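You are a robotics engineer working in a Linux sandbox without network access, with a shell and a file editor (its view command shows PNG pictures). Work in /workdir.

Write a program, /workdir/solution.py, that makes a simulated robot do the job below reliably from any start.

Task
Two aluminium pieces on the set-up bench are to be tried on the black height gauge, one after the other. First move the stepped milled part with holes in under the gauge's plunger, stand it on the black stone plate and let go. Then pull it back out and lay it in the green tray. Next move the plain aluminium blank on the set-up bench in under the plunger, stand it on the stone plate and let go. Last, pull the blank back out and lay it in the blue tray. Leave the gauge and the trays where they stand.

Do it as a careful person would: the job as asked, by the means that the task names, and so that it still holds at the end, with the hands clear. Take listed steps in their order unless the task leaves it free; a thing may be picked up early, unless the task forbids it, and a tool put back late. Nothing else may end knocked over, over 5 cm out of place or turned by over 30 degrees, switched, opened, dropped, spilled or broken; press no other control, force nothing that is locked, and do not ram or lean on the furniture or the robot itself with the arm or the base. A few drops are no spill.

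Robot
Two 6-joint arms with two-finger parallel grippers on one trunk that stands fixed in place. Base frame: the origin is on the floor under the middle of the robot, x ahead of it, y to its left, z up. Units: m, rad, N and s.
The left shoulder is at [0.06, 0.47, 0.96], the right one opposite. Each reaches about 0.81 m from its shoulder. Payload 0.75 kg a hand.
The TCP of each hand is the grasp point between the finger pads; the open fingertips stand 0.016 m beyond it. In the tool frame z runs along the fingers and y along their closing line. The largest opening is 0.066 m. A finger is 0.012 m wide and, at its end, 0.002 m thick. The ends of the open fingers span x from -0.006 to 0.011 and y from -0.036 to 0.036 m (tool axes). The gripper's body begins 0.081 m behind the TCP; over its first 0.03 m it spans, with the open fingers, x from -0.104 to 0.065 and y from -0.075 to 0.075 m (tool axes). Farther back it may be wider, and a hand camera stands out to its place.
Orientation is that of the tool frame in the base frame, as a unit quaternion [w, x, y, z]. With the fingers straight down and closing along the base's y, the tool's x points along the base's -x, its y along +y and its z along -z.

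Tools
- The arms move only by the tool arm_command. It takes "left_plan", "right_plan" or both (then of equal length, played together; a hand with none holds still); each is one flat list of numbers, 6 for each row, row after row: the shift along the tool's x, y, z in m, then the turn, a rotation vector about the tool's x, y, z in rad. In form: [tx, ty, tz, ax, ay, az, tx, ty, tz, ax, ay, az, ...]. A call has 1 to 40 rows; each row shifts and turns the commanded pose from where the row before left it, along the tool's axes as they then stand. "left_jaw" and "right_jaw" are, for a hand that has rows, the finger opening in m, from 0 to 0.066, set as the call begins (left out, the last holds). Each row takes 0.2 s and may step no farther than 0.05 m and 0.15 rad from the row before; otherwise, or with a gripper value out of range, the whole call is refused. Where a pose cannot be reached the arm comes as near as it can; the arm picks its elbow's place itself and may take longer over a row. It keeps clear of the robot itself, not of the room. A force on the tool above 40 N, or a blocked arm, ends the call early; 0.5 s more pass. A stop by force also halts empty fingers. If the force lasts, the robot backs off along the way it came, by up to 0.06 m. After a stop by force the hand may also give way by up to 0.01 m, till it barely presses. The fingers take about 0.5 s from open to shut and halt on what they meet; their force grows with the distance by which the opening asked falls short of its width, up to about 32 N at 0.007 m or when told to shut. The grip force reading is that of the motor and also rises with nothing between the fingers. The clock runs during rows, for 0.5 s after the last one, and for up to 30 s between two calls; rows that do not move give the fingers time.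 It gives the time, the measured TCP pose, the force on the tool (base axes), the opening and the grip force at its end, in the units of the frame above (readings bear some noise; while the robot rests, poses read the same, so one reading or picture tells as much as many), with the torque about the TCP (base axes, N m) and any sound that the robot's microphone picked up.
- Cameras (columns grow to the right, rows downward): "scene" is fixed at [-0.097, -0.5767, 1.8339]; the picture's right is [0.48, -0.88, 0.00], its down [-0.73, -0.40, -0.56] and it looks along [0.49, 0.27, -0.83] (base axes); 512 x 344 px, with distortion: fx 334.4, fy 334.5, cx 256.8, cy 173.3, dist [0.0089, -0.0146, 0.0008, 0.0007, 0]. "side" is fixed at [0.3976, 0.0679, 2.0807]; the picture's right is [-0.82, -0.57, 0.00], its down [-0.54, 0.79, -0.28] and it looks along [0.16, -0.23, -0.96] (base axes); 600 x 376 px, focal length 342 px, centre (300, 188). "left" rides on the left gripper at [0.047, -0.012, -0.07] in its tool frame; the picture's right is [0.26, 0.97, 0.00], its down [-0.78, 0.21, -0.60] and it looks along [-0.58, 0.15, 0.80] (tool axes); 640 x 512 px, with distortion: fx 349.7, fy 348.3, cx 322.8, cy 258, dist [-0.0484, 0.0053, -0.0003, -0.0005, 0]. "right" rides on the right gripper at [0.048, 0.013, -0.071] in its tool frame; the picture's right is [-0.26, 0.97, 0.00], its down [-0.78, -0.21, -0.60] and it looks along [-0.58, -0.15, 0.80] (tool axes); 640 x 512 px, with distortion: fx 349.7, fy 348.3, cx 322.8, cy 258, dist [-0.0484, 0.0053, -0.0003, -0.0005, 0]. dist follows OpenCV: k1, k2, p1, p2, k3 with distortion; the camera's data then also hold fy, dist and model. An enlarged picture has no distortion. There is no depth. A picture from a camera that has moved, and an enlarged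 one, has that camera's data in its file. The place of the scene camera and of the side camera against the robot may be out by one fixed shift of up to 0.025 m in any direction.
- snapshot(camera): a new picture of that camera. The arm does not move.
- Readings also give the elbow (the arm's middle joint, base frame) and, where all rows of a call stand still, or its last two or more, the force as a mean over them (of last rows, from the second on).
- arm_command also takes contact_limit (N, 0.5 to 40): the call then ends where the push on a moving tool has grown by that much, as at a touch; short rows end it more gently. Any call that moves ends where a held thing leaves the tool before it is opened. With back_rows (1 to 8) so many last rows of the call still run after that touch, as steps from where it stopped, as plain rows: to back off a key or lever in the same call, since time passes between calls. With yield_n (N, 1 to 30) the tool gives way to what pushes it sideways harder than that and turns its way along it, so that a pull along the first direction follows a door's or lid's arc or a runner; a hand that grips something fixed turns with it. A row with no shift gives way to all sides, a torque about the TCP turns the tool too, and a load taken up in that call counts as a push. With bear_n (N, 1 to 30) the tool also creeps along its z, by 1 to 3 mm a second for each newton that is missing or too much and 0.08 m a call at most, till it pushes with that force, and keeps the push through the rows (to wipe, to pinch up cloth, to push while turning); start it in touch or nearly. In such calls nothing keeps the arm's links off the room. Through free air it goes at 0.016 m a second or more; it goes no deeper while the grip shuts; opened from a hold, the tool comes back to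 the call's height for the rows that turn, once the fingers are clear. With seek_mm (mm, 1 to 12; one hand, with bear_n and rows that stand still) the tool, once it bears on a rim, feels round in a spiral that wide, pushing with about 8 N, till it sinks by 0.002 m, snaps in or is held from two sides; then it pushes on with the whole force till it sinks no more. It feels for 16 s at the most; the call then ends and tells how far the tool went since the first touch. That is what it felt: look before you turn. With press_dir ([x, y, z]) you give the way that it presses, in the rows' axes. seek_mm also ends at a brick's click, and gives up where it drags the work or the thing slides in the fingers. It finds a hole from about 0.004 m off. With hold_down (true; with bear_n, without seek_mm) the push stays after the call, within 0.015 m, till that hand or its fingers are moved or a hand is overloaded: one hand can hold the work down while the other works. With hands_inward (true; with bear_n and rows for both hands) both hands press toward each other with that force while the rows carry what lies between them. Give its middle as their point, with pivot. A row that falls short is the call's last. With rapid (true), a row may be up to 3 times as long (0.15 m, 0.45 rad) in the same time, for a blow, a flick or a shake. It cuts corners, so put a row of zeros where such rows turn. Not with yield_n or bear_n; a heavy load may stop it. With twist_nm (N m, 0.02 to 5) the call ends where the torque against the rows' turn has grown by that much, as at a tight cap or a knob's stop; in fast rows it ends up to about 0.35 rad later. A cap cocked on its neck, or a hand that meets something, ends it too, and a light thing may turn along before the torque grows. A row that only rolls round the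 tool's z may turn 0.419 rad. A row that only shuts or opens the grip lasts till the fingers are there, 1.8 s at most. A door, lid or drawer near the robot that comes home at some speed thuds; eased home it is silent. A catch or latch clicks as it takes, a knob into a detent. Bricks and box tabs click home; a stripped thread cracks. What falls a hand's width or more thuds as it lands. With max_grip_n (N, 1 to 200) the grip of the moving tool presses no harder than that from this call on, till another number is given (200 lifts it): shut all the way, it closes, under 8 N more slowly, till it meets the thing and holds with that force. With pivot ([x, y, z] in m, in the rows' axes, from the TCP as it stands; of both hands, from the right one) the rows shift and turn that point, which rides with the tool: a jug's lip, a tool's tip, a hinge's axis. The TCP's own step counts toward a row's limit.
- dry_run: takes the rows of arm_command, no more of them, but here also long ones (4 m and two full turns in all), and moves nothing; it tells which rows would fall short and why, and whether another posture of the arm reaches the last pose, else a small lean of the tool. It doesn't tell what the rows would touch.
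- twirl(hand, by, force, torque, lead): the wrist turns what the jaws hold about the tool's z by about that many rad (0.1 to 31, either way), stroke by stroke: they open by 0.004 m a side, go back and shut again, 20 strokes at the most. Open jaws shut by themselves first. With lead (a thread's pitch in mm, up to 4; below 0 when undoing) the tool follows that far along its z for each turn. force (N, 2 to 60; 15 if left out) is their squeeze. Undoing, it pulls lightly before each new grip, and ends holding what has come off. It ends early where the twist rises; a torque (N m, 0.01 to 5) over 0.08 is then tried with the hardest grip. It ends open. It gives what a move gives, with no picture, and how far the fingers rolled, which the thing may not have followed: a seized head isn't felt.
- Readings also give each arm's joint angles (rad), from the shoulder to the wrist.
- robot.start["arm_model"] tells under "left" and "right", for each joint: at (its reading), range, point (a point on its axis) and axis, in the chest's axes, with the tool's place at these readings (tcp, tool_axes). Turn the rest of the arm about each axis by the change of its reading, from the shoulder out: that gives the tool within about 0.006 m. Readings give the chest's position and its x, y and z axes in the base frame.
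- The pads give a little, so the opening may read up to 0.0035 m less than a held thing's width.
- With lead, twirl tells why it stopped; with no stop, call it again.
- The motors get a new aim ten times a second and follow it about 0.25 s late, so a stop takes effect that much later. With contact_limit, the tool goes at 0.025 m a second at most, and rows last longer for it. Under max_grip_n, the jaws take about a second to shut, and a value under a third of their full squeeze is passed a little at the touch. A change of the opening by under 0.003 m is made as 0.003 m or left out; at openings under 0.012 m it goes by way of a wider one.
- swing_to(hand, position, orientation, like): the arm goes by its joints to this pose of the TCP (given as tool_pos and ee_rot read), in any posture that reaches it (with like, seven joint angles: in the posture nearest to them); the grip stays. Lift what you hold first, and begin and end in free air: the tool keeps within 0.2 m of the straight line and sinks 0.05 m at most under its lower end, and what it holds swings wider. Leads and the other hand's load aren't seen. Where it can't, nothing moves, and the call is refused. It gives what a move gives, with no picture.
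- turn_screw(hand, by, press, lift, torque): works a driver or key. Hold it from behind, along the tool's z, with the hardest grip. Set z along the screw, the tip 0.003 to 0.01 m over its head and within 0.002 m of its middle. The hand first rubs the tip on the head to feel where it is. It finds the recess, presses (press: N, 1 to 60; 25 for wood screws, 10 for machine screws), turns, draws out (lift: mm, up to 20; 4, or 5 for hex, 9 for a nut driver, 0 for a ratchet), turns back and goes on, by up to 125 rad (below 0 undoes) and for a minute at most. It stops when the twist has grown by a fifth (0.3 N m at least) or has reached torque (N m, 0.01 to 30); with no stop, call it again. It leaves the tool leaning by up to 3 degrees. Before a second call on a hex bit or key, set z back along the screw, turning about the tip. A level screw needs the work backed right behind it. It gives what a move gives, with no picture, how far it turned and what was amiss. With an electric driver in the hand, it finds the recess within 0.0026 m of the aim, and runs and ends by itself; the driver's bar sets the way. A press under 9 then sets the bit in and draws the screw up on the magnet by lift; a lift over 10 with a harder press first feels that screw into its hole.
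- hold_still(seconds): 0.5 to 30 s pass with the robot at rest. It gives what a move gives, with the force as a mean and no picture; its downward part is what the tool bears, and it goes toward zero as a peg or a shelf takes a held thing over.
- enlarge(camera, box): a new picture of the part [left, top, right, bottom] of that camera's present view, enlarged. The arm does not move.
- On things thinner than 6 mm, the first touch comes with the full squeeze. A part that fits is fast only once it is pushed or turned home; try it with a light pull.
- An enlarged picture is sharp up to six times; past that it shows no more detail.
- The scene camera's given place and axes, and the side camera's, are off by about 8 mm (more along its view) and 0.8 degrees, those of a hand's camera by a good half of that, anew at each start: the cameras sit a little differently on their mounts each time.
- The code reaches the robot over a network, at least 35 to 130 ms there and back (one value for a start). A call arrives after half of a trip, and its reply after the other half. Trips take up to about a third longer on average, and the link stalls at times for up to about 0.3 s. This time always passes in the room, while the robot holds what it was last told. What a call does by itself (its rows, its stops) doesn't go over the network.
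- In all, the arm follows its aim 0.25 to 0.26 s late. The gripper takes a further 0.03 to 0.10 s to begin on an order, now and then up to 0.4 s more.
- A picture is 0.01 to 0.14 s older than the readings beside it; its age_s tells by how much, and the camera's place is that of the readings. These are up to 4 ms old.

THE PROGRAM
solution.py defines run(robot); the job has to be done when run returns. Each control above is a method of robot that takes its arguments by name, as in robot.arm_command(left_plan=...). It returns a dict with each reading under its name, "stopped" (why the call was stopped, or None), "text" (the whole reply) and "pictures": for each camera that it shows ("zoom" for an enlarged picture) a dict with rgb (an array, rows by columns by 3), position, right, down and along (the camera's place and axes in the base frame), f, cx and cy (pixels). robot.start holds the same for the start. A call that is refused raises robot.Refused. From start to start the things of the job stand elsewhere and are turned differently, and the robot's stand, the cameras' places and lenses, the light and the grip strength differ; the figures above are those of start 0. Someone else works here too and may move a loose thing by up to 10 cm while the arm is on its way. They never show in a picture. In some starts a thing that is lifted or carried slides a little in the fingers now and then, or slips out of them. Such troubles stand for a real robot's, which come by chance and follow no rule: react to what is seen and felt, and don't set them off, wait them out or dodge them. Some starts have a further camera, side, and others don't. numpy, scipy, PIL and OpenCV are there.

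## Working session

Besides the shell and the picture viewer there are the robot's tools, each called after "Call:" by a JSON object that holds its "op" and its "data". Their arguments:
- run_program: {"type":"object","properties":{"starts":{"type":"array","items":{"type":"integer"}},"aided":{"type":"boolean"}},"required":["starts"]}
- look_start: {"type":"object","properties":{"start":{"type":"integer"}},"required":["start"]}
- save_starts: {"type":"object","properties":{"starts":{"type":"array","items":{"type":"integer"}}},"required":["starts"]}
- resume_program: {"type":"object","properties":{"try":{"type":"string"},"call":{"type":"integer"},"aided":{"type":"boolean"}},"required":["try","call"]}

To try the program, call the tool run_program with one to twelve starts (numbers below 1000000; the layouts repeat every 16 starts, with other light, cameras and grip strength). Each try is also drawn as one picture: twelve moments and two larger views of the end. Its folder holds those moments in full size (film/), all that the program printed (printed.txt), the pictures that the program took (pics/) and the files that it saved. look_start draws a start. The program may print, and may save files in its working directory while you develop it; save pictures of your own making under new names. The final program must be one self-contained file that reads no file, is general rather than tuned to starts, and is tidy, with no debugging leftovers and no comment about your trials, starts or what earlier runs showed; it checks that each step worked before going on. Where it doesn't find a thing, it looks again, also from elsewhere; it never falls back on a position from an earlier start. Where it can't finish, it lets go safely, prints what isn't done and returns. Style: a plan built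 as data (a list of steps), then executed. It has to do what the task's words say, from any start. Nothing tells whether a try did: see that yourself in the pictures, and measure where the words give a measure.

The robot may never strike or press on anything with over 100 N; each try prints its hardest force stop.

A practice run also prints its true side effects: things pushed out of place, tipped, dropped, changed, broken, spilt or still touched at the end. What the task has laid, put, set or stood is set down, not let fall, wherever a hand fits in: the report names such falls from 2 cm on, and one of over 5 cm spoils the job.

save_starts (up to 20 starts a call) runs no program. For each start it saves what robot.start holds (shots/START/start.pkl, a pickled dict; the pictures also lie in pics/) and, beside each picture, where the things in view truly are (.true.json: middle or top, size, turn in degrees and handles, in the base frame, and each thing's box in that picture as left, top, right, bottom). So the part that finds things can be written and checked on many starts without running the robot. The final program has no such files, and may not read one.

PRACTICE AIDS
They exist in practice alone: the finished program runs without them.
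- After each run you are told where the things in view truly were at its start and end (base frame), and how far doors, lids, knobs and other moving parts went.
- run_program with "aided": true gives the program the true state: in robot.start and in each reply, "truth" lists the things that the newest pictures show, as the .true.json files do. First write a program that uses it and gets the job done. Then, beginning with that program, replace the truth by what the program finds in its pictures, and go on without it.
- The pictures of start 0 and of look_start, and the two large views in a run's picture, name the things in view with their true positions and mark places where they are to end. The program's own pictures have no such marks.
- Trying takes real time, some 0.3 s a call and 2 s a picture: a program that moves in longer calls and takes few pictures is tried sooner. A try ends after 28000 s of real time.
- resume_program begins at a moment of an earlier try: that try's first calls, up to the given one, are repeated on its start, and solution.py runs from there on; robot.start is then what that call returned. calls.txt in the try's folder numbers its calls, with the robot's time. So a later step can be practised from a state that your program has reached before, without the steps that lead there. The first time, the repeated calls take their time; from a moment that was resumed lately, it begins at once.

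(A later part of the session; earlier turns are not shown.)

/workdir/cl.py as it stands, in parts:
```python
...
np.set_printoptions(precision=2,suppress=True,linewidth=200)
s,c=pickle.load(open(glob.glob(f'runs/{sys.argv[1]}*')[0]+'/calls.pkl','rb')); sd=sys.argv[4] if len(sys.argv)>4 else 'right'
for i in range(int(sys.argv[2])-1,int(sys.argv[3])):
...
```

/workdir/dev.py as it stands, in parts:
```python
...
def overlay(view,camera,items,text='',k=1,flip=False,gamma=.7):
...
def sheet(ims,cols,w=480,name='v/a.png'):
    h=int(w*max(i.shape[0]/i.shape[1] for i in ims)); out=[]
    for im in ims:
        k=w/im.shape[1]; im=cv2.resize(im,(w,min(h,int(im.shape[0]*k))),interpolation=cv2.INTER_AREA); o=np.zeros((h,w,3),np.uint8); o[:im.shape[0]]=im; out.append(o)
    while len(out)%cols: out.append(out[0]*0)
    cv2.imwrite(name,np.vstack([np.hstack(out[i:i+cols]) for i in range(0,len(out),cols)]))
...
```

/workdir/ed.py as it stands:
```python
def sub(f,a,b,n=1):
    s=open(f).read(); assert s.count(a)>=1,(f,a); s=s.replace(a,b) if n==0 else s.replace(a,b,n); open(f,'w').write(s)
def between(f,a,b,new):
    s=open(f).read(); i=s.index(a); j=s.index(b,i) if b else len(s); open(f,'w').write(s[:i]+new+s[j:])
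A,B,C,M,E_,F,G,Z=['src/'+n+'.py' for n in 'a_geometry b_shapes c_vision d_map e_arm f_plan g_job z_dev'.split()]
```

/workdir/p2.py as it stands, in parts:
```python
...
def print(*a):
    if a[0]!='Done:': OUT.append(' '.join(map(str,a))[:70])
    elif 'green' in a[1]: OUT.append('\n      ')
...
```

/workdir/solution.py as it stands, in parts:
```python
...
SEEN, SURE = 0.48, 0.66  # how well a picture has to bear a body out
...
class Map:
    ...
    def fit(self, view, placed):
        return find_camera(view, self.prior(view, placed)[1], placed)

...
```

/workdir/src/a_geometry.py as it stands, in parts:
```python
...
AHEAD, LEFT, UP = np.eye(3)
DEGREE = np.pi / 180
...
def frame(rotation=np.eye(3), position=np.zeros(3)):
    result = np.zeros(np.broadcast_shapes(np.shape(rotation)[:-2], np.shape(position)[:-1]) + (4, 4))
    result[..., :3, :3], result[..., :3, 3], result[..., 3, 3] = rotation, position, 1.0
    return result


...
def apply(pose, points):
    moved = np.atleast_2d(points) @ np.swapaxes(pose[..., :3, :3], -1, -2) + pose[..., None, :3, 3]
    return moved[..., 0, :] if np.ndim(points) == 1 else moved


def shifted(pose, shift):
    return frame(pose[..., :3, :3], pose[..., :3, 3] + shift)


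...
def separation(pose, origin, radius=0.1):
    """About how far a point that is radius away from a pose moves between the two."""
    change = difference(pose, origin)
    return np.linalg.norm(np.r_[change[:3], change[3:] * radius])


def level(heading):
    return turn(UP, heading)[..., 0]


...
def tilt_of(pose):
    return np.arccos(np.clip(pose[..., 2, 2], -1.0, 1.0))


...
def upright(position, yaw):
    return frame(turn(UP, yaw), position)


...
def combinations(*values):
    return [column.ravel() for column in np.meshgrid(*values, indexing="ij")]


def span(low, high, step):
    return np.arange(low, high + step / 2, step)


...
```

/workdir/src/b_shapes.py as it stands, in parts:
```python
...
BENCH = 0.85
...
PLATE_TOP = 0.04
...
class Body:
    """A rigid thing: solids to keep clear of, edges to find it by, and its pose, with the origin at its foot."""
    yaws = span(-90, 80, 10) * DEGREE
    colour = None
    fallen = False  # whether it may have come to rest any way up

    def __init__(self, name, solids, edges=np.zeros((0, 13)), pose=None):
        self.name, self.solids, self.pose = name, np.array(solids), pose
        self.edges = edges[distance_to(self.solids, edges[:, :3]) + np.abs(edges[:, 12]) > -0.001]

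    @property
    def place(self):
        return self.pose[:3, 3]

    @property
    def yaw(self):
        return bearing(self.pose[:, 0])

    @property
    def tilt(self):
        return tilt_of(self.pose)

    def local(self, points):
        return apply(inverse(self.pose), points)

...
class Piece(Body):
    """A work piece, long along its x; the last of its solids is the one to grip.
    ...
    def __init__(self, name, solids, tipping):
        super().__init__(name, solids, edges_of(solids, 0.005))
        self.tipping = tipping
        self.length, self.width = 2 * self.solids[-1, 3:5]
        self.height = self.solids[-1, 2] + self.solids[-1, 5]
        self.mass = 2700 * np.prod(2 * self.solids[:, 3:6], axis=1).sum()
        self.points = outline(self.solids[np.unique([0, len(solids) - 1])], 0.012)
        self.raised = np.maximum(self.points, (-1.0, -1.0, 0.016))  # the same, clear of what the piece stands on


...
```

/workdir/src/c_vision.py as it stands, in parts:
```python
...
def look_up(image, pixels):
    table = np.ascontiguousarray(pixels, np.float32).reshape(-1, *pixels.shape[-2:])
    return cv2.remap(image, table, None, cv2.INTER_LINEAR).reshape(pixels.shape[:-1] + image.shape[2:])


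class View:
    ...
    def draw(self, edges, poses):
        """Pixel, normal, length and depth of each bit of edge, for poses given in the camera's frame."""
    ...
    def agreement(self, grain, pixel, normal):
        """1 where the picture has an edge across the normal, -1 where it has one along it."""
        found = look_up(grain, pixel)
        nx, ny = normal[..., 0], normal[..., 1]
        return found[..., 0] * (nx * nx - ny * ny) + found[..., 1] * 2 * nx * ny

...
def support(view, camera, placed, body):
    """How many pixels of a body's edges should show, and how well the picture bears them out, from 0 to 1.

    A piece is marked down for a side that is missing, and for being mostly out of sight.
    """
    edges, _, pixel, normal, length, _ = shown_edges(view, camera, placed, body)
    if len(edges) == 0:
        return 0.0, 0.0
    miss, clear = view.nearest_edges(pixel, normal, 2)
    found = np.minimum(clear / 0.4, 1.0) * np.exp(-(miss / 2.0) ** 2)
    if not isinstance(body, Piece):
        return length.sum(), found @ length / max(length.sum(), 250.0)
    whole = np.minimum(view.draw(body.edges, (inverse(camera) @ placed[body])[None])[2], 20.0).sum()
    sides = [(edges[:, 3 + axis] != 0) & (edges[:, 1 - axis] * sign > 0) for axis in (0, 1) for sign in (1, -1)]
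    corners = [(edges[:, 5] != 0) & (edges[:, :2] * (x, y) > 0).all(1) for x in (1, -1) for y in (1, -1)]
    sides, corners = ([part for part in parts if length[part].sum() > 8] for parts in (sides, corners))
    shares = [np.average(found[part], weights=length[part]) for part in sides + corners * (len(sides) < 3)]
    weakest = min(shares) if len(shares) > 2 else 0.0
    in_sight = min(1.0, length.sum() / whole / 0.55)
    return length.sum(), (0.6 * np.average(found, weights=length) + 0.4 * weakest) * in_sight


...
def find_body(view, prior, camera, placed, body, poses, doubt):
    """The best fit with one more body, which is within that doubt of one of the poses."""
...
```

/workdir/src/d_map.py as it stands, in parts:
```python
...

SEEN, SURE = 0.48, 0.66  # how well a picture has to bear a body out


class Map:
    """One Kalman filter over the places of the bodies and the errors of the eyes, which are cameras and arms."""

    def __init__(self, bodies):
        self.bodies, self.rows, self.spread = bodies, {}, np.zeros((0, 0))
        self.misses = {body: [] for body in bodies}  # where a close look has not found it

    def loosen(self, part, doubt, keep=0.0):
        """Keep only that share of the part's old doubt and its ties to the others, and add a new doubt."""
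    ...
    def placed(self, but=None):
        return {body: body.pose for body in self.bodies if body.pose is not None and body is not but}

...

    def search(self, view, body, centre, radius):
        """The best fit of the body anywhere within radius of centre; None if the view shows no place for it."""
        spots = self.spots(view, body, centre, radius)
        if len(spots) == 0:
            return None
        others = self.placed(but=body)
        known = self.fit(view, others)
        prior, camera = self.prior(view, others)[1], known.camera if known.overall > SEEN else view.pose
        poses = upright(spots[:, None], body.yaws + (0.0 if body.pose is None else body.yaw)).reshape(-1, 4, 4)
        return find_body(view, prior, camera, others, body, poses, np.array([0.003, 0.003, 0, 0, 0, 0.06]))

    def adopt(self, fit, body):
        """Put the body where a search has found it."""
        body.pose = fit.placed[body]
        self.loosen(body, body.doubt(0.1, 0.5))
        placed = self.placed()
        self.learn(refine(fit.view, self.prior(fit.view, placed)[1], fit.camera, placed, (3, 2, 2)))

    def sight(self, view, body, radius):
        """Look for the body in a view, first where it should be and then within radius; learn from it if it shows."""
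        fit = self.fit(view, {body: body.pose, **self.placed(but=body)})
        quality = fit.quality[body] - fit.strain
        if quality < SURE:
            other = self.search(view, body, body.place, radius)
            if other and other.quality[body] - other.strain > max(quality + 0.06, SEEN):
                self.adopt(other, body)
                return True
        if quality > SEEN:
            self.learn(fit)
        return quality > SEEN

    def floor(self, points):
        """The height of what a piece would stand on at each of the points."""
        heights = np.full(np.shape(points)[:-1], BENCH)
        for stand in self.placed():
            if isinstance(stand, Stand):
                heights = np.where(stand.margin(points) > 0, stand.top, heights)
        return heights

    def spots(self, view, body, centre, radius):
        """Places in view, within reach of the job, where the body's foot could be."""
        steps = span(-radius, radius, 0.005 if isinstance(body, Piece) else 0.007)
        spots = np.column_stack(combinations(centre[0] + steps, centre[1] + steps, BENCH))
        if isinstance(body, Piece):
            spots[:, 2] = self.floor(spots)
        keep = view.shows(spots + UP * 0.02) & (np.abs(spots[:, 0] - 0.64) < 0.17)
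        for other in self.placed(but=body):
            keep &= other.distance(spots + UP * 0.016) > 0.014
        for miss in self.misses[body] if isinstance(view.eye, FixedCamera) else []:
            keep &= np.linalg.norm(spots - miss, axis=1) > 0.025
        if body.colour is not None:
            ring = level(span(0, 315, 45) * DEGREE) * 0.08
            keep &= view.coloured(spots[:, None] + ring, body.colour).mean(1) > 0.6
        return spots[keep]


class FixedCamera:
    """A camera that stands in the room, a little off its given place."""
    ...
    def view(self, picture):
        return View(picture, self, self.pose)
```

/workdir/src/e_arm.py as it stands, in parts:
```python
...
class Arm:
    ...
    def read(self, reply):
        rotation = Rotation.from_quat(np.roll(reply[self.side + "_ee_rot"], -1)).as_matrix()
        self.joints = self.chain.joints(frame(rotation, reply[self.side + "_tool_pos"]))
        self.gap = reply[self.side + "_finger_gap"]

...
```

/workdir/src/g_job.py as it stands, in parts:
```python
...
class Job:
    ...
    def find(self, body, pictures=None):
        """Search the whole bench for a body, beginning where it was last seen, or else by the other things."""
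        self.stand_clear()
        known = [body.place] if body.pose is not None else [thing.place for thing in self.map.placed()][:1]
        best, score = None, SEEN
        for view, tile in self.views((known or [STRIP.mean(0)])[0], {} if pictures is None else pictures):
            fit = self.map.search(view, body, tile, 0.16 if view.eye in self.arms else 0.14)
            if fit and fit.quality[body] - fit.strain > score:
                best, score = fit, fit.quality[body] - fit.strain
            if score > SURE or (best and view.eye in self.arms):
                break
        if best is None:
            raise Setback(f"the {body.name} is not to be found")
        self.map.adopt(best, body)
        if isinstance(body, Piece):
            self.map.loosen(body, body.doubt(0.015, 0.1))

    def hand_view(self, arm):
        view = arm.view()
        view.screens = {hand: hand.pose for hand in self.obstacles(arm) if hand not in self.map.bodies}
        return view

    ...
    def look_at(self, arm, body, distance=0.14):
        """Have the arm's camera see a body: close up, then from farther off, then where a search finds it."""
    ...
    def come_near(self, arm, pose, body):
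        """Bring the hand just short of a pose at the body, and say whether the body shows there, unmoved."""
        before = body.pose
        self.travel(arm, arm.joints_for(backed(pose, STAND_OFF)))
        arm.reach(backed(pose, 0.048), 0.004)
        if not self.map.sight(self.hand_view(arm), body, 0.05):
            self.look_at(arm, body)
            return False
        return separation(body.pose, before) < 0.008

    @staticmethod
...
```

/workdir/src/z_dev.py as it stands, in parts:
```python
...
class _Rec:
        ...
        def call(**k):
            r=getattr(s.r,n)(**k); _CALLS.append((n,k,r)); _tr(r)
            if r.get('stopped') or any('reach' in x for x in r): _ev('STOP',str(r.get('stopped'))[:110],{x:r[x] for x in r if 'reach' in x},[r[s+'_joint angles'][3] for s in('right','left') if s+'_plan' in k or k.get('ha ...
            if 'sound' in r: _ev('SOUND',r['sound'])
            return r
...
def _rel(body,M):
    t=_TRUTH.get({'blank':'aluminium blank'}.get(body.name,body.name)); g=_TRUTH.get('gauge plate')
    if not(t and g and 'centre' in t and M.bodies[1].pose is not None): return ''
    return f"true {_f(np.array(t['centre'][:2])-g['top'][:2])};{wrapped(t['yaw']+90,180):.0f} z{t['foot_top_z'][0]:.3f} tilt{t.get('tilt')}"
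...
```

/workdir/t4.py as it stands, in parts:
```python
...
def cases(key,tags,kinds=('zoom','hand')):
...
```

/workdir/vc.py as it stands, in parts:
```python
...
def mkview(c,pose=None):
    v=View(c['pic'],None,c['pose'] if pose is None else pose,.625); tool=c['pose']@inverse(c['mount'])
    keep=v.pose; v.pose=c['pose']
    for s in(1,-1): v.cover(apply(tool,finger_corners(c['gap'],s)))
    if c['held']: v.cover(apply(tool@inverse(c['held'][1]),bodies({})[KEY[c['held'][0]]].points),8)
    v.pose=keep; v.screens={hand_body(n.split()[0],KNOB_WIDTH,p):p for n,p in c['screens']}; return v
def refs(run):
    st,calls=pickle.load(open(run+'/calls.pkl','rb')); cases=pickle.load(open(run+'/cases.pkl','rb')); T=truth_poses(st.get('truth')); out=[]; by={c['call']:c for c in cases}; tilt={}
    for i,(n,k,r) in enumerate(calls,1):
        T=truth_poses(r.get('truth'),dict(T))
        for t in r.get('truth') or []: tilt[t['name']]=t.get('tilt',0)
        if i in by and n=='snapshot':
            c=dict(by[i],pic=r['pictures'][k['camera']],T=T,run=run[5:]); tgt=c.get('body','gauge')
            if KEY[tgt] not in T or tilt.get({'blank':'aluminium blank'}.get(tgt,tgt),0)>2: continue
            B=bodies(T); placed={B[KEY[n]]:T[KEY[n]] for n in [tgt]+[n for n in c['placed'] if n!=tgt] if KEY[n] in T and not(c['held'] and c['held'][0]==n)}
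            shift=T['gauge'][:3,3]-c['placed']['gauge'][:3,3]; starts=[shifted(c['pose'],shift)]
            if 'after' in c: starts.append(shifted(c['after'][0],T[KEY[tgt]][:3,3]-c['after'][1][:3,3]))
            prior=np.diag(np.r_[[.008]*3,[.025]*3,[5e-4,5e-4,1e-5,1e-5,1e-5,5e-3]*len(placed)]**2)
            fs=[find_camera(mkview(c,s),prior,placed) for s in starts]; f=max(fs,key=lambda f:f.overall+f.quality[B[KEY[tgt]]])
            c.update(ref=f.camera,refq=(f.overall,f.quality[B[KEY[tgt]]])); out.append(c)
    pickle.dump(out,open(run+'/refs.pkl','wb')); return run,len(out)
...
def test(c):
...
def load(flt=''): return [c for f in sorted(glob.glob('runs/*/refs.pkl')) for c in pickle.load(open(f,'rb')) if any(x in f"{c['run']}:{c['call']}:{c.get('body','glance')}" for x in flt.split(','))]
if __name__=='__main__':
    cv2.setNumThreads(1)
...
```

View /workdir/v/a.png

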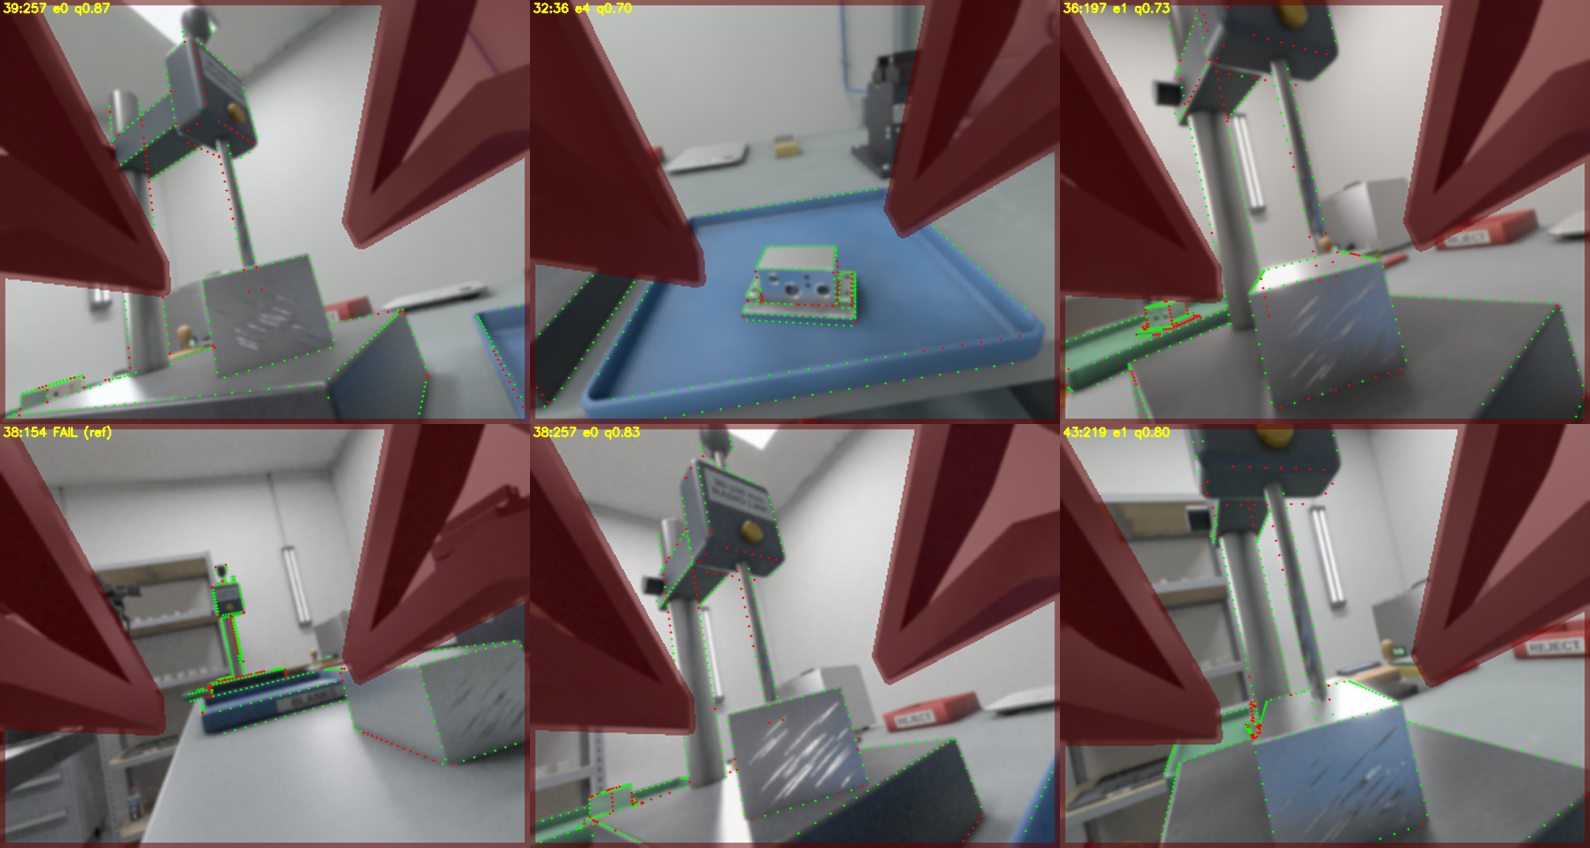

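```bash
cd /workdir && python3 - <<'E'
exec(open('ed.py').read())
sub(C,"""    whole = np.minimum(view.draw(""","""    found = (found + np.clip(view.agreement(view.grain, pixel, normal) / 0.8, -1.0, 1.0)) / 2
    whole = np.minimum(view.draw(""")
sub(C,"length[part].sum() > 8]","length[part].sum() > 20]")
sub(C,"(0.6 * np.average(found, weights=length) + 0.4 * weakest)","(0.75 * np.average(found, weights=length) + 0.25 * weakest)")
between(M,"    def search(self","    def adopt",'''    def search(self, view, body, centre, radius):
        """The best fit of the body anywhere within radius of centre; None if the view shows no place for it."""
        others = self.placed(but=body)
        known = self.fit(view, others)
        prior, camera = self.prior(view, others)[1], known.camera if known.overall > SEEN else view.pose
        guesses = [(self.standing(view, body, centre, radius), np.array([0.003, 0.003, 0.0, 0.0, 0.0, 0.06]))]
        if body.fallen and not isinstance(view.eye, FixedCamera):
            guesses.append((self.tumbled(body, centre, min(radius, 0.09)), np.repeat([0.003, 0.09], 3)))
        fits = [find_body(view, prior, camera, others, body, poses, doubt) for poses, doubt in guesses if len(poses)]
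        return max(fits, key=lambda fit: merit(fit, body), default=None)

''')
between(M,"        quality = fit.quality[body] - fit.strain","    def floor",'''        if merit(fit, body) < SURE or body.fallen:
            other = self.search(view, body, body.place, radius)
            if other and merit(other, body) > max(merit(fit, body) + 0.05, SEEN):
                self.adopt(other, body)
                return True
        if merit(fit, body) > SEEN:
            self.learn(fit)
        return merit(fit, body) > SEEN

''')
sub(M,"class Map:",'''def merit(fit, body):
    """How believable a fit of the body is. A pose that is not upright has to be borne out better."""
    return fit.quality[body] - fit.strain - 0.07 * (tilt_of(fit.placed[body]) > 0.001)


class Map:''')
sub(M,"SEEN, SURE = 0.48, 0.66  # how well a picture has to bear a body out\n","SEEN, SURE = 0.5, 0.66  # how well a picture has to bear a body out\n")
between(M,"    def floor(","        steps = span(-radius",'''    def floor(self, points):
        """The height of the bench, or of the tray or plate that lies on it, under each of the points."""
        heights = np.full(np.shape(points)[:-1], BENCH)
        for stand in self.placed():
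            if isinstance(stand, Stand):
                heights = np.maximum(heights, stand.height_under(points))
        return heights

    def tumbled(self, piece, centre, radius):
        """Poses of a piece any way up within radius of centre, let down so that they rest on two sides."""
        cells, steps = span(-0.16, 0.16, 0.002), span(-radius, radius, 0.007)
        ground = self.floor(centre + np.dstack(np.meshgrid(cells, cells, 0.0))).astype(np.float32)
        spots, sides = np.column_stack(combinations(steps, steps)), level(span(0, 315, 45) * DEGREE)
        poses = []
        for attitude in frame(Rotation.random(4000, 0).as_matrix()) @ frame(position=-piece.middle):
            points = apply(attitude, piece.points)
            points = points[points[:, 2] < 0.008]
            rises = look_up(ground, (spots[:, None] + points[:, :2] - cells[0]) / 0.002) - points[:, 2]
            touching = rises > rises.max(1, keepdims=True) - 0.007
            steady = (touching @ (points @ sides.T > 0).astype(np.float32)).all(1)
            poses.append(shifted(attitude, np.c_[spots + centre[:2], rises.max(1) - 0.002][steady]))
        return np.concatenate(poses)

    def standing(self, view, body, centre, radius):
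        """Upright poses that the body could have, in view and within reach of the job."""
''')
sub(M,"        return spots[keep]\n","        return upright(spots[keep, None], body.yaws + (0.0 if body.pose is None else body.yaw)).reshape(-1, 4, 4)\n")
sub(B,'''    @property
    def top(self):
        return BENCH + 2 * self.solids[0, 5]
''','''    def height_under(self, points):
        """The height of its foot, rim and all, under each of the points; zero beside it."""
        foot = self.solids[self.solids[:, 2] < PLATE_TOP]
        over = (np.abs(self.local(points)[..., None, :2] - foot[:, :2]) < foot[:, 3:5]).all(-1)
        return (over * (BENCH + foot[:, 2] + foot[:, 5])).max(-1)
''')
sub(B,"        self.mass = 2700 * np.prod(2 * self.solids[:, 3:6], axis=1).sum()\n","        masses = 2700 * np.prod(2 * self.solids[:, 3:6], axis=1)\n        self.mass, self.middle = masses.sum(), masses @ self.solids[:, :3] / masses.sum()\n")
sub(G,"            if fit and fit.quality[body] - fit.strain > score:\n                best, score = fit, fit.quality[body] - fit.strain","            if fit and merit(fit, body) > score:\n                best, score = fit, merit(fit, body)")
sub(G,"""        if not self.map.sight(self.hand_view(arm), body, 0.05):
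            self.look_at(arm, body)
            return False
        return separation(body.pose, before) < 0.008
""","""        if self.map.sight(self.hand_view(arm), body, 0.05) and separation(body.pose, before) < 0.008:
            return True
        self.look_at(arm, body)
        return False
""")
sub(M,"np.dstack(np.meshgrid(cells, cells, 0.0))","np.stack(np.meshgrid(cells, cells, 0.0), -1)[:, :, 0]")
E
grep -n "\.top\b" src/[a-w]_*.py; cat > vf.py <<'E'
# vf.py RUN call.. : search for a fallen piece in these hand views
src=open('vc.py').read(); exec(src[:src.index("if __name__")]); run=glob.glob(f'runs/{sys.argv[1]}*')[0]; ims=[]
st,calls=pickle.load(open(run+'/calls.pkl','rb')); _l=Map.learn; _t=Map.tumbled; Body.fallen=False; Piece.fallen=True
def learn(M,f): L.append(f); _l(M,f)
def tum(*a):
    t=time.time(); r=_t(*a); print(len(r),'guesses %.1fs'%(time.time()-t),end=' '); return r
Map.learn=learn; Map.tumbled=tum; relerr=lambda *a:(0,0)
for c in pickle.load(open(run+'/cases.pkl','rb')):
    if str(c['call']) in sys.argv[2:]:
        r=calls[c['call']-1][2]; c['pic']=r['pictures'][c['side']]; L=[]; o=test(c); name=c['body']; t=[t for t in r['truth'] if name in t['name'] and 'tray' not in t['name']]
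        if L:
            f=L[-1]; b=[b for b in f.placed if b.name==name][0]; g=[p for k,p in f.placed.items() if k.name=='gauge'][0]; P=f.placed[b]; G=next(t['top'] for x in [st]+[x[2] for x in calls] for t in x.get('truth',[]) if t['name']=='gauge plate')
            print(c['call'],'q%.2f t%.0f'%(o['q'],o['t']),'tilt %.0f'%np.degrees(tilt_of(P)),((apply(P,UP*b.height/2)-g[:3,3])*1e3).round(),'true',t and (t[0]['tilt'],((np.array(t[0]['centre'])-G+UP*.04)*1e3).round()))
            ims.append(overlay(mkview(c),f.camera,f.placed,str(c['call']),k=2,flip=True))
        else: print(c['call'],'FAIL')
if ims: sheet(ims,min(3,len(ims)),530)
E
python3 vf.py 022_start40 133 135
```

```text
565074 guesses 3.1s 133 q0.81 t7 tilt 137 [-57. 189.  32.] true (137, array([-57., 188.,  32.]))
565074 guesses 3.1s 135 q0.81 t7 tilt 137 [-57. 188.  32.] true (137, array([-57., 188.,  32.]))
```

```bash
cd /workdir && ls && wc -l src/*.py && cat mk.sh && cat src/a_geometry.py src/b_shapes.py
```

```text
an1.py
an2.py
an3.py
an4.py
an5.py
cal.pkl
cl.py
dev.py
ed.py
ev.py
f1.py
f2.py
f3.py
f4.py
f5.py
f6.py
f7.py
kin.py
m2.py
meas.py
mk.sh
mkx.py
o1.txt
o2.txt
old
old2
old3
oldcases.py
p1.py
p2.py
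p3.py
pics
pv.py
replay.py
runs
shots
show.py
solution.py
src
start0
summ.py
t1.py
t10.py
t2.py
t3.py
t4.py
t5.py
t6.py
t7.py
t8.py
t9.py
v
v1.py
vc.py
vd.py
vf.py
vm.py
vo.py
vp.py
vs.py
vt.py
x.txt
x2.txt
   147 src/a_geometry.py
   233 src/b_shapes.py
   231 src/c_vision.py
   155 src/d_map.py
    16 src/e1.py
    24 src/e2.py
   183 src/e_arm.py
   244 src/f_plan.py
   457 src/g_job.py
    55 src/x0.py
    81 src/x1.py
    95 src/x2.py
   102 src/z_dev.py
  2023 total
#!/bin/sh
# ./mk.sh [final] | ./mk.sh until N | ./mk.sh resume RUN STEP [UNTIL]
cd /workdir; cat src/[a-w]_*.py > solution.py; [ "$1" = final ] || cat src/z_dev.py >> solution.py
[ "$1" = until ] && echo "_UNTIL=$2" >> solution.py
[ "$1" = resume ] && { d=$(ls -d /workdir/runs/$2*); echo "_RESUME=('$d',$3); _UNTIL=${4:-99}" >> solution.py; python3 -c "import pickle;print('call',pickle.load(open('$d/states.pkl','rb'))[$3][0])"; }
[ -f extra.py ] && [ "$1" != final ] && cat extra.py >> solution.py
python3 -c "import ast;ast.parse(open('solution.py').read())"; wc -l solution.py
"""Try two aluminium pieces on the height gauge, one after the other, and lay each in its tray.

The things are found by fitting their shapes to the edges in the pictures, and the same fits show where the hands
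truly are. The plunger hangs lower than the pieces are tall, so each piece is first stood on the stone plate beside
it, and then slid in while the other hand holds the plunger up.
"""
from collections import namedtuple

import cv2
import numpy as np
from scipy.linalg import block_diag
from scipy.spatial.transform import Rotation

# --------------------------------------------------------------------------
# Frames: 4 x 4 matrices, singly or in stacks
# --------------------------------------------------------------------------

AHEAD, LEFT, UP = np.eye(3)
DEGREE = np.pi / 180
inverse = np.linalg.inv


def frame(rotation=np.eye(3), position=np.zeros(3)):
    result = np.zeros(np.broadcast_shapes(np.shape(rotation)[:-2], np.shape(position)[:-1]) + (4, 4))
    result[..., :3, :3], result[..., :3, 3], result[..., 3, 3] = rotation, position, 1.0
    return result


def turn_vector(rotation):
    return Rotation.from_matrix(rotation).as_rotvec()


def turn(axis, angle):
    across = np.cross(np.eye(3), axis)
    angle = np.asarray(angle)[..., None, None]
    return np.eye(3) + np.sin(angle) * across + (1 - np.cos(angle)) * (across @ across)


def apply(pose, points):
    moved = np.atleast_2d(points) @ np.swapaxes(pose[..., :3, :3], -1, -2) + pose[..., None, :3, 3]
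    return moved[..., 0, :] if np.ndim(points) == 1 else moved


def shifted(pose, shift):
    return frame(pose[..., :3, :3], pose[..., :3, 3] + shift)


def backed(pose, distance):
    """The tool's pose drawn back along its fingers."""
    return shifted(pose, -distance * pose[..., :3, 2])


def nudged(pose, change):
    """The pose shifted by the first three numbers of change, and turned on the spot by the last three."""
    rotation = Rotation.from_rotvec(change[..., 3:]).as_matrix()
    return frame(rotation @ pose[..., :3, :3], pose[..., :3, 3] + change[..., :3])


def difference(pose, origin):
    """The change that nudges origin onto pose."""
    rotation = pose[..., :3, :3] @ np.swapaxes(origin[..., :3, :3], -1, -2)
    return np.concatenate([pose[..., :3, 3] - origin[..., :3, 3], turn_vector(rotation)], axis=-1)


def partway(start, end, share):
    return nudged(start, share * difference(end, start))


def separation(pose, origin, radius=0.1):
    """About how far a point that is radius away from a pose moves between the two."""
    change = difference(pose, origin)
    return np.linalg.norm(np.r_[change[:3], change[3:] * radius])


def level(heading):
    return turn(UP, heading)[..., 0]


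def bearing(vector):
    return np.arctan2(vector[..., 1], vector[..., 0])


def tilt_of(pose):
    return np.arccos(np.clip(pose[..., 2, 2], -1.0, 1.0))


def wrapped(angle, period=2 * np.pi):
    return (angle + period / 2) % period - period / 2


def upright(position, yaw):
    return frame(turn(UP, yaw), position)


def tool_pose(position, heading, dip):
    """Fingers pointing along heading and down by dip, closing on a level line."""
    return frame(turn(UP, heading) @ turn(LEFT, np.pi / 2 + dip), position)


def straight(start, end, step):
    """Evenly spaced poses on the straight way from start to end, both included."""
    count = int(separation(end, start, 0.2) / step) + 2
    return partway(start, end, np.linspace(0, 1, count)[:, None])


def combinations(*values):
    return [column.ravel() for column in np.meshgrid(*values, indexing="ij")]


def span(low, high, step):
    return np.arange(low, high + step / 2, step)


class Chain:
    """Kinematics of one arm. Its joints: waist, lean, bend of the elbow, and roll, pitch and twist of the wrist."""

    def __init__(self, model, chest):
        shoulder, elbow, wrist = (np.array(model["point"][i]) for i in (1, 3, 5))
        self.shoulder = shoulder + chest
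        self.upper = np.linalg.norm(elbow - shoulder)
        self.fore = np.linalg.norm(wrist - elbow)
        self.hand = np.linalg.norm(model["tcp"] - wrist)

    def pose(self, joints):
        waist, lean, bend, roll, pitch, twist = np.moveaxis(joints, -1, 0)
        upper = turn(UP, waist) @ turn(LEFT, lean)
        fore = upper @ turn(LEFT, bend)
        hand = fore @ turn(UP, roll) @ turn(LEFT, pitch) @ turn(UP, twist)
        return frame(hand, self.shoulder + (upper * self.upper + fore * self.fore + hand * self.hand)[..., 2])

    def joints(self, pose, least_bend=0.0):
        """Joints for a pose, elbow up; out of reach, those that stretch toward it with the least bend."""
        wrist = backed(pose, self.hand)[..., :3, 3] - self.shoulder
        cosine = ((wrist ** 2).sum(-1) - self.upper ** 2 - self.fore ** 2) / (2 * self.upper * self.fore)
        waist, bend = bearing(wrist), np.arccos(np.clip(cosine, -1.0, np.cos(least_bend)))
        lean = (np.arctan2(np.hypot(wrist[..., 0], wrist[..., 1]), wrist[..., 2])
                - np.arctan2(self.fore * np.sin(bend), self.upper + self.fore * np.cos(bend)))
        rest = turn(LEFT, -lean - bend) @ turn(UP, -waist) @ pose[..., :3, :3]
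        return np.stack([waist, lean, bend, bearing(rest[..., 2]), np.arccos(np.clip(rest[..., 2, 2], -1.0, 1.0)),
                         np.arctan2(rest[..., 2, 1], -rest[..., 2, 0])], axis=-1)

    def leant(self, joints, lean):
        """The joints with at least that lean; the hand keeps its height and its attitude, and moves outward."""
        old, new, slope = joints[..., 1], np.maximum(joints[..., 1], lean), joints[..., 1] + joints[..., 2]
        rise = np.clip(np.cos(slope) + (np.cos(old) - np.cos(new)) * self.upper / self.fore, -1.0, 1.0)
        out = self.upper * (np.sin(new) - np.sin(old)) + self.fore * (np.sin(np.arccos(rise)) - np.sin(slope))
        return self.joints(shifted(self.pose(joints), out[..., None] * level(joints[..., 0])))


# --------------------------------------------------------------------------
# Shapes of the things
# --------------------------------------------------------------------------

BENCH = 0.85
TRAY_FLOOR = 0.004
PLATE_TOP = 0.04
PLUNGER_TIP = 0.07
KNOB_HEIGHT, KNOB_WIDTH = 0.292, 0.024
OPEN = 0.066
PAD = frame(position=(0.004, 0.0, 0.01))  # where the fingers touch what they grip, in the tool frame


def box(x, y, z):
    """A box between the given (low, high) bounds, as centre, half size and corner radius."""
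    bounds = np.array([x, y, z], float)
    return np.r_[bounds.mean(1), np.ptp(bounds, axis=1) / 2, 0.0]


def block(width, length, bottom, top):
    return box((-length / 2, length / 2), (-width / 2, width / 2), (bottom, top))


def post(x, y, radius, bottom, top):
    return np.array([x, y, (bottom + top) / 2, radius, radius, (top - bottom) / 2, radius])


def distance_to(solids, points, limit=0.04):
    """How far each point is from the nearest of the solids, up to a limit; below zero inside."""
    result = np.full(points.shape[:-1], limit)
    x, y, z = np.moveaxis(points, -1, 0).copy()
    for cx, cy, cz, hx, hy, hz, radius in solids:
        near = (np.abs(x - cx) < hx + limit) & (np.abs(y - cy) < hy + limit) & (np.abs(z - cz) < hz + limit)
        side = corner_distance(np.abs(x[near] - cx) - hx + radius, np.abs(y[near] - cy) - hy + radius) - radius
        result[near] = np.minimum(result[near], corner_distance(side, np.abs(z[near] - cz) - hz))
    return result


def corner_distance(a, b):
    return np.hypot(np.maximum(a, 0), np.maximum(b, 0)) + np.minimum(np.maximum(a, b), 0)


def edge(start, end, spacing, faces=np.zeros(6), radius=0.0):
    """Rows for short bits of an edge: place, extent, the normals of the faces there, and an outline's offset."""
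    count = max(1, round(np.linalg.norm(end - start) / spacing))
    step = (end - start) / count
    return [np.r_[start + step * (i + 0.5), step, np.ravel(faces), radius] for i in range(count)]


def edges_of(solids, spacing, trim=0.0):
    rows, axes = [], np.eye(3)
    for solid in solids:
        centre, half, radius = solid[:3], solid[3:6], solid[6]
        for along in range(3):
            run = axes[along] * (half[along] - trim)
            if radius == 0 and half[along] > trim + 0.002:
                for a, b in ((1, 1), (1, -1), (-1, 1), (-1, -1)):
                    faces = a * axes[along - 1], b * axes[along - 2]
                    middle = centre + (faces[0] + faces[1]) * half
                    rows += edge(middle - run, middle + run, spacing, faces)
        if radius:
            run = UP * half[2]
            for side in (radius, -radius):
                rows += edge(centre - run, centre + run, spacing, radius=side)
    return np.array(rows)


def outline(solids, spacing):
    """Points along the edges of boxes, with their corners."""
    edges = edges_of(solids, spacing)
    ends = np.vstack([edges[:, :3] + side * edges[:, 3:6] for side in (-0.5, 0.5)])
    return np.unique(ends.round(5), axis=0)


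class Body:
    """A rigid thing: solids to keep clear of, edges to find it by, and its pose, with the origin at its foot."""

    yaws = span(-90, 80, 10) * DEGREE
    colour = None
    fallen = False  # whether it may have come to rest any way up

    def __init__(self, name, solids, edges=np.zeros((0, 13)), pose=None):
        self.name, self.solids, self.pose = name, np.array(solids), pose
        self.edges = edges[distance_to(self.solids, edges[:, :3]) + np.abs(edges[:, 12]) > -0.001]

    @property
    def place(self):
        return self.pose[:3, 3]

    @property
    def yaw(self):
        return bearing(self.pose[:, 0])

    @property
    def tilt(self):
        return tilt_of(self.pose)

    def local(self, points):
        return apply(inverse(self.pose), points)

    def distance(self, points):
        return distance_to(self.solids, self.local(points))

    def doubt(self, shift, angle):
        """Doubts about the six numbers of its pose. What stands upright can only have moved on its level."""
        tilted = self.tilt > 0.001
        return np.array([shift, shift, shift * tilted, angle * tilted, angle * tilted, angle])

    def adjust(self, change):
        self.pose = nudged(self.pose, change)


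class Piece(Body):
    """A work piece, long along its x; the last of its solids is the one to grip.

    tipping is how it can raise the plunger by itself, coming from the side, tipped on a long edge of its foot. Each
    stage gives the degrees that it leans toward the plunger, the millimetres that the nearer edge of its top is beyond
    the plunger, and the millimetres that it is lifted off the plate.
    """

    def __init__(self, name, solids, tipping):
        super().__init__(name, solids, edges_of(solids, 0.005))
        self.tipping = tipping
        self.length, self.width = 2 * self.solids[-1, 3:5]
        self.height = self.solids[-1, 2] + self.solids[-1, 5]
        masses = 2700 * np.prod(2 * self.solids[:, 3:6], axis=1)
        self.mass, self.middle = masses.sum(), masses @ self.solids[:, :3] / masses.sum()
        self.points = outline(self.solids[np.unique([0, len(solids) - 1])], 0.012)
        self.raised = np.maximum(self.points, (-1.0, -1.0, 0.016))  # the same, clear of what the piece stands on


def milled_part():
    """It leans away, so that its flange takes up the plunger, which then rides along its side and over its edge."""
    lugs = [box((side * 0.0295, side * 0.038), (-0.0155, 0.0155), (0.0065, 0.0135)) for side in (1, -1)]
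    return Piece("milled part", [block(0.05, 0.08, 0.0, 0.0065), *lugs, block(0.028, 0.055, 0.0065, 0.038)],
                 [(0, -12, 0), (-30, -16, 0), (-60, -20, 0), (-60, -3, 0), (-42, 5, 0), (-20, 11, 0)])


def blank():
    """It leans toward the plunger till the edge of its top passes under the tip, and is then lifted against that."""
    return Piece("blank", [block(0.05, 0.08, 0.0, 0.04)], [(0, -15, 0), (26, -15, 0), (50, -13, 0), (50, 5, 0),
                                                           (50, 9, 12), (50, 22, 8), (48, 23, 0), (25, 27, 0)])


class Stand(Body):
    """A thing to stand pieces on; the first of its solids bears them."""

    def margin(self, points):
        """How far inside the bearing face the points lie, seen from above."""
        return (self.solids[0, 3:5] - np.abs(self.local(points)[..., :2] - self.solids[0, :2])).min(-1)

    def height_under(self, points):
        """The height of its foot, rim and all, under each of the points; zero beside it."""
        foot = self.solids[self.solids[:, 2] < PLATE_TOP]
        over = (np.abs(self.local(points)[..., None, :2] - foot[:, :2]) < foot[:, 3:5]).all(-1)
        return (over * (BENCH + foot[:, 2] + foot[:, 5])).max(-1)


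class Tray(Stand):
    """A tray; colour is the channel that outshines the others."""

    yaws = span(-90, 85, 5) * DEGREE

    def __init__(self, name, colour):
        walls = [box((-0.124, 0.124), (side * 0.107, side * 0.114), (0.0, 0.021)) for side in (1, -1)]
        walls += [box((side * 0.117, side * 0.124), (-0.114, 0.114), (0.0, 0.021)) for side in (1, -1)]
        edges = edges_of([block(0.229, 0.249, 0.0, 0.021)], 0.01, trim=0.012)
        super().__init__(name, [block(0.214, 0.234, 0.0, TRAY_FLOOR), *walls], edges)
        self.colour = colour


class Gauge(Stand):
    """The height gauge. Its origin lies under the plunger, and y runs from there to the column."""

    yaws = span(-30, 30, 6) * DEGREE

    def __init__(self):
        plate = box((-0.075, 0.075), (-0.065, 0.135), (0.0, PLATE_TOP))
        head = box((-0.029, 0.029), (-0.0145, 0.0145), (0.181, 0.2505))
        arm = box((-0.018, 0.018), (0.0145, 0.124), (0.204, 0.2345))
        column, aerial = post(0.0, 0.106, 0.014, PLATE_TOP, 0.29), post(0.024, 0.008, 0.0025, 0.251, 0.275)
        clamp = box((-0.045, -0.018), (0.096, 0.116), (0.21, 0.23))
        button = box((-0.007, 0.007), (-0.021, -0.0145), (0.187, 0.201))
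        plunger = [post(0.0, 0.0, 0.004, PLUNGER_TIP, 0.181), post(0.0, 0.0, 0.004, 0.251, 0.273),
                   post(0.0, 0.0, KNOB_WIDTH / 2, KNOB_HEIGHT - 0.009, KNOB_HEIGHT + 0.009)]
        edges = np.vstack([edges_of([plate, column, aerial, *plunger], 0.007), edges_of([head, arm], 0.007, 0.006)])
        super().__init__("gauge", [plate, head, arm, column, aerial, clamp, button, *plunger], edges)


def finger_corners(gap, side):
    """Corners of a finger in the tool frame: the tip, the blade 56 mm behind it, the root, and the blade's window."""
    corners = np.array([(-0.0008, 0.0, 0.016), (0.0092, 0.0, 0.016), (0.0092, 0.0017, 0.016),
                        (-0.0191, 0.0046, -0.04), (0.0206, 0.0046, -0.04), (0.0206, 0.0252, -0.04),
                        (-0.028, 0.006, -0.066), (0.02, 0.006, -0.058),
                        (0.0034, 0.0015, -0.0022), (0.0112, 0.0046, -0.04), (-0.0092, 0.0046, -0.04)])
    return (corners + LEFT * gap / 2) * (1, side, 1)


def finger_edges(gap, pairs, spacing):
    fingers = [finger_corners(gap, side) for side in (1, -1)]
    return np.vstack([edge(corners[a], corners[b], spacing) for corners in fingers for a, b in pairs])


def hand_solids(side):
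    """The finger rail, the bracket above it, the camera below it, and the gripper's body, in the tool frame."""
    camera = 0.0125 if side == "right" else -0.0125
    return [box((-0.03, 0.03), (-0.075, 0.075), (-0.111, -0.081)),
            box((-0.104, -0.03), (-0.021, 0.021), (-0.12, -0.096)),
            box((0.046, 0.066), (camera - 0.01, camera + 0.01), (-0.09, -0.063)),
            box((-0.04, 0.04), (-0.035, 0.035), (-0.22, -0.111))]


def hand_points(side, gap):
    """Points all over a hand, to measure its room by."""
    solids = hand_solids(side)
    blades = finger_edges(gap, ((0, 3), (1, 4), (2, 5), (3, 6), (0, 5)), 0.009)[:, :3]
    corners = [finger_corners(gap, side) for side in (1, -1)]
    return np.vstack([outline(solids[:3], 0.012), outline(solids[3:], 0.03), blades, *corners])


def hand_body(side, gap, pose):
    """A hand as a thing that the other hand has to keep clear of."""
    tips = box((-0.008, 0.013), (-gap / 2 - 0.012, gap / 2 + 0.012), (-0.012, 0.016))
    blades = box((-0.02, 0.021), (-gap / 2 - 0.025, gap / 2 + 0.025), (-0.081, -0.012))
    return Body(side + " hand", [*hand_solids(side), tips, blades], pose=pose)


def seen_fingers(side, gap):
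    """The fingers, with the edges that their own camera sees."""
    edges = finger_edges(gap, ((0, 1), (0, 3), (1, 4), (2, 5), (8, 9), (8, 10)), 0.003)
    return Body("fingers", hand_solids(side)[:1], edges)
```

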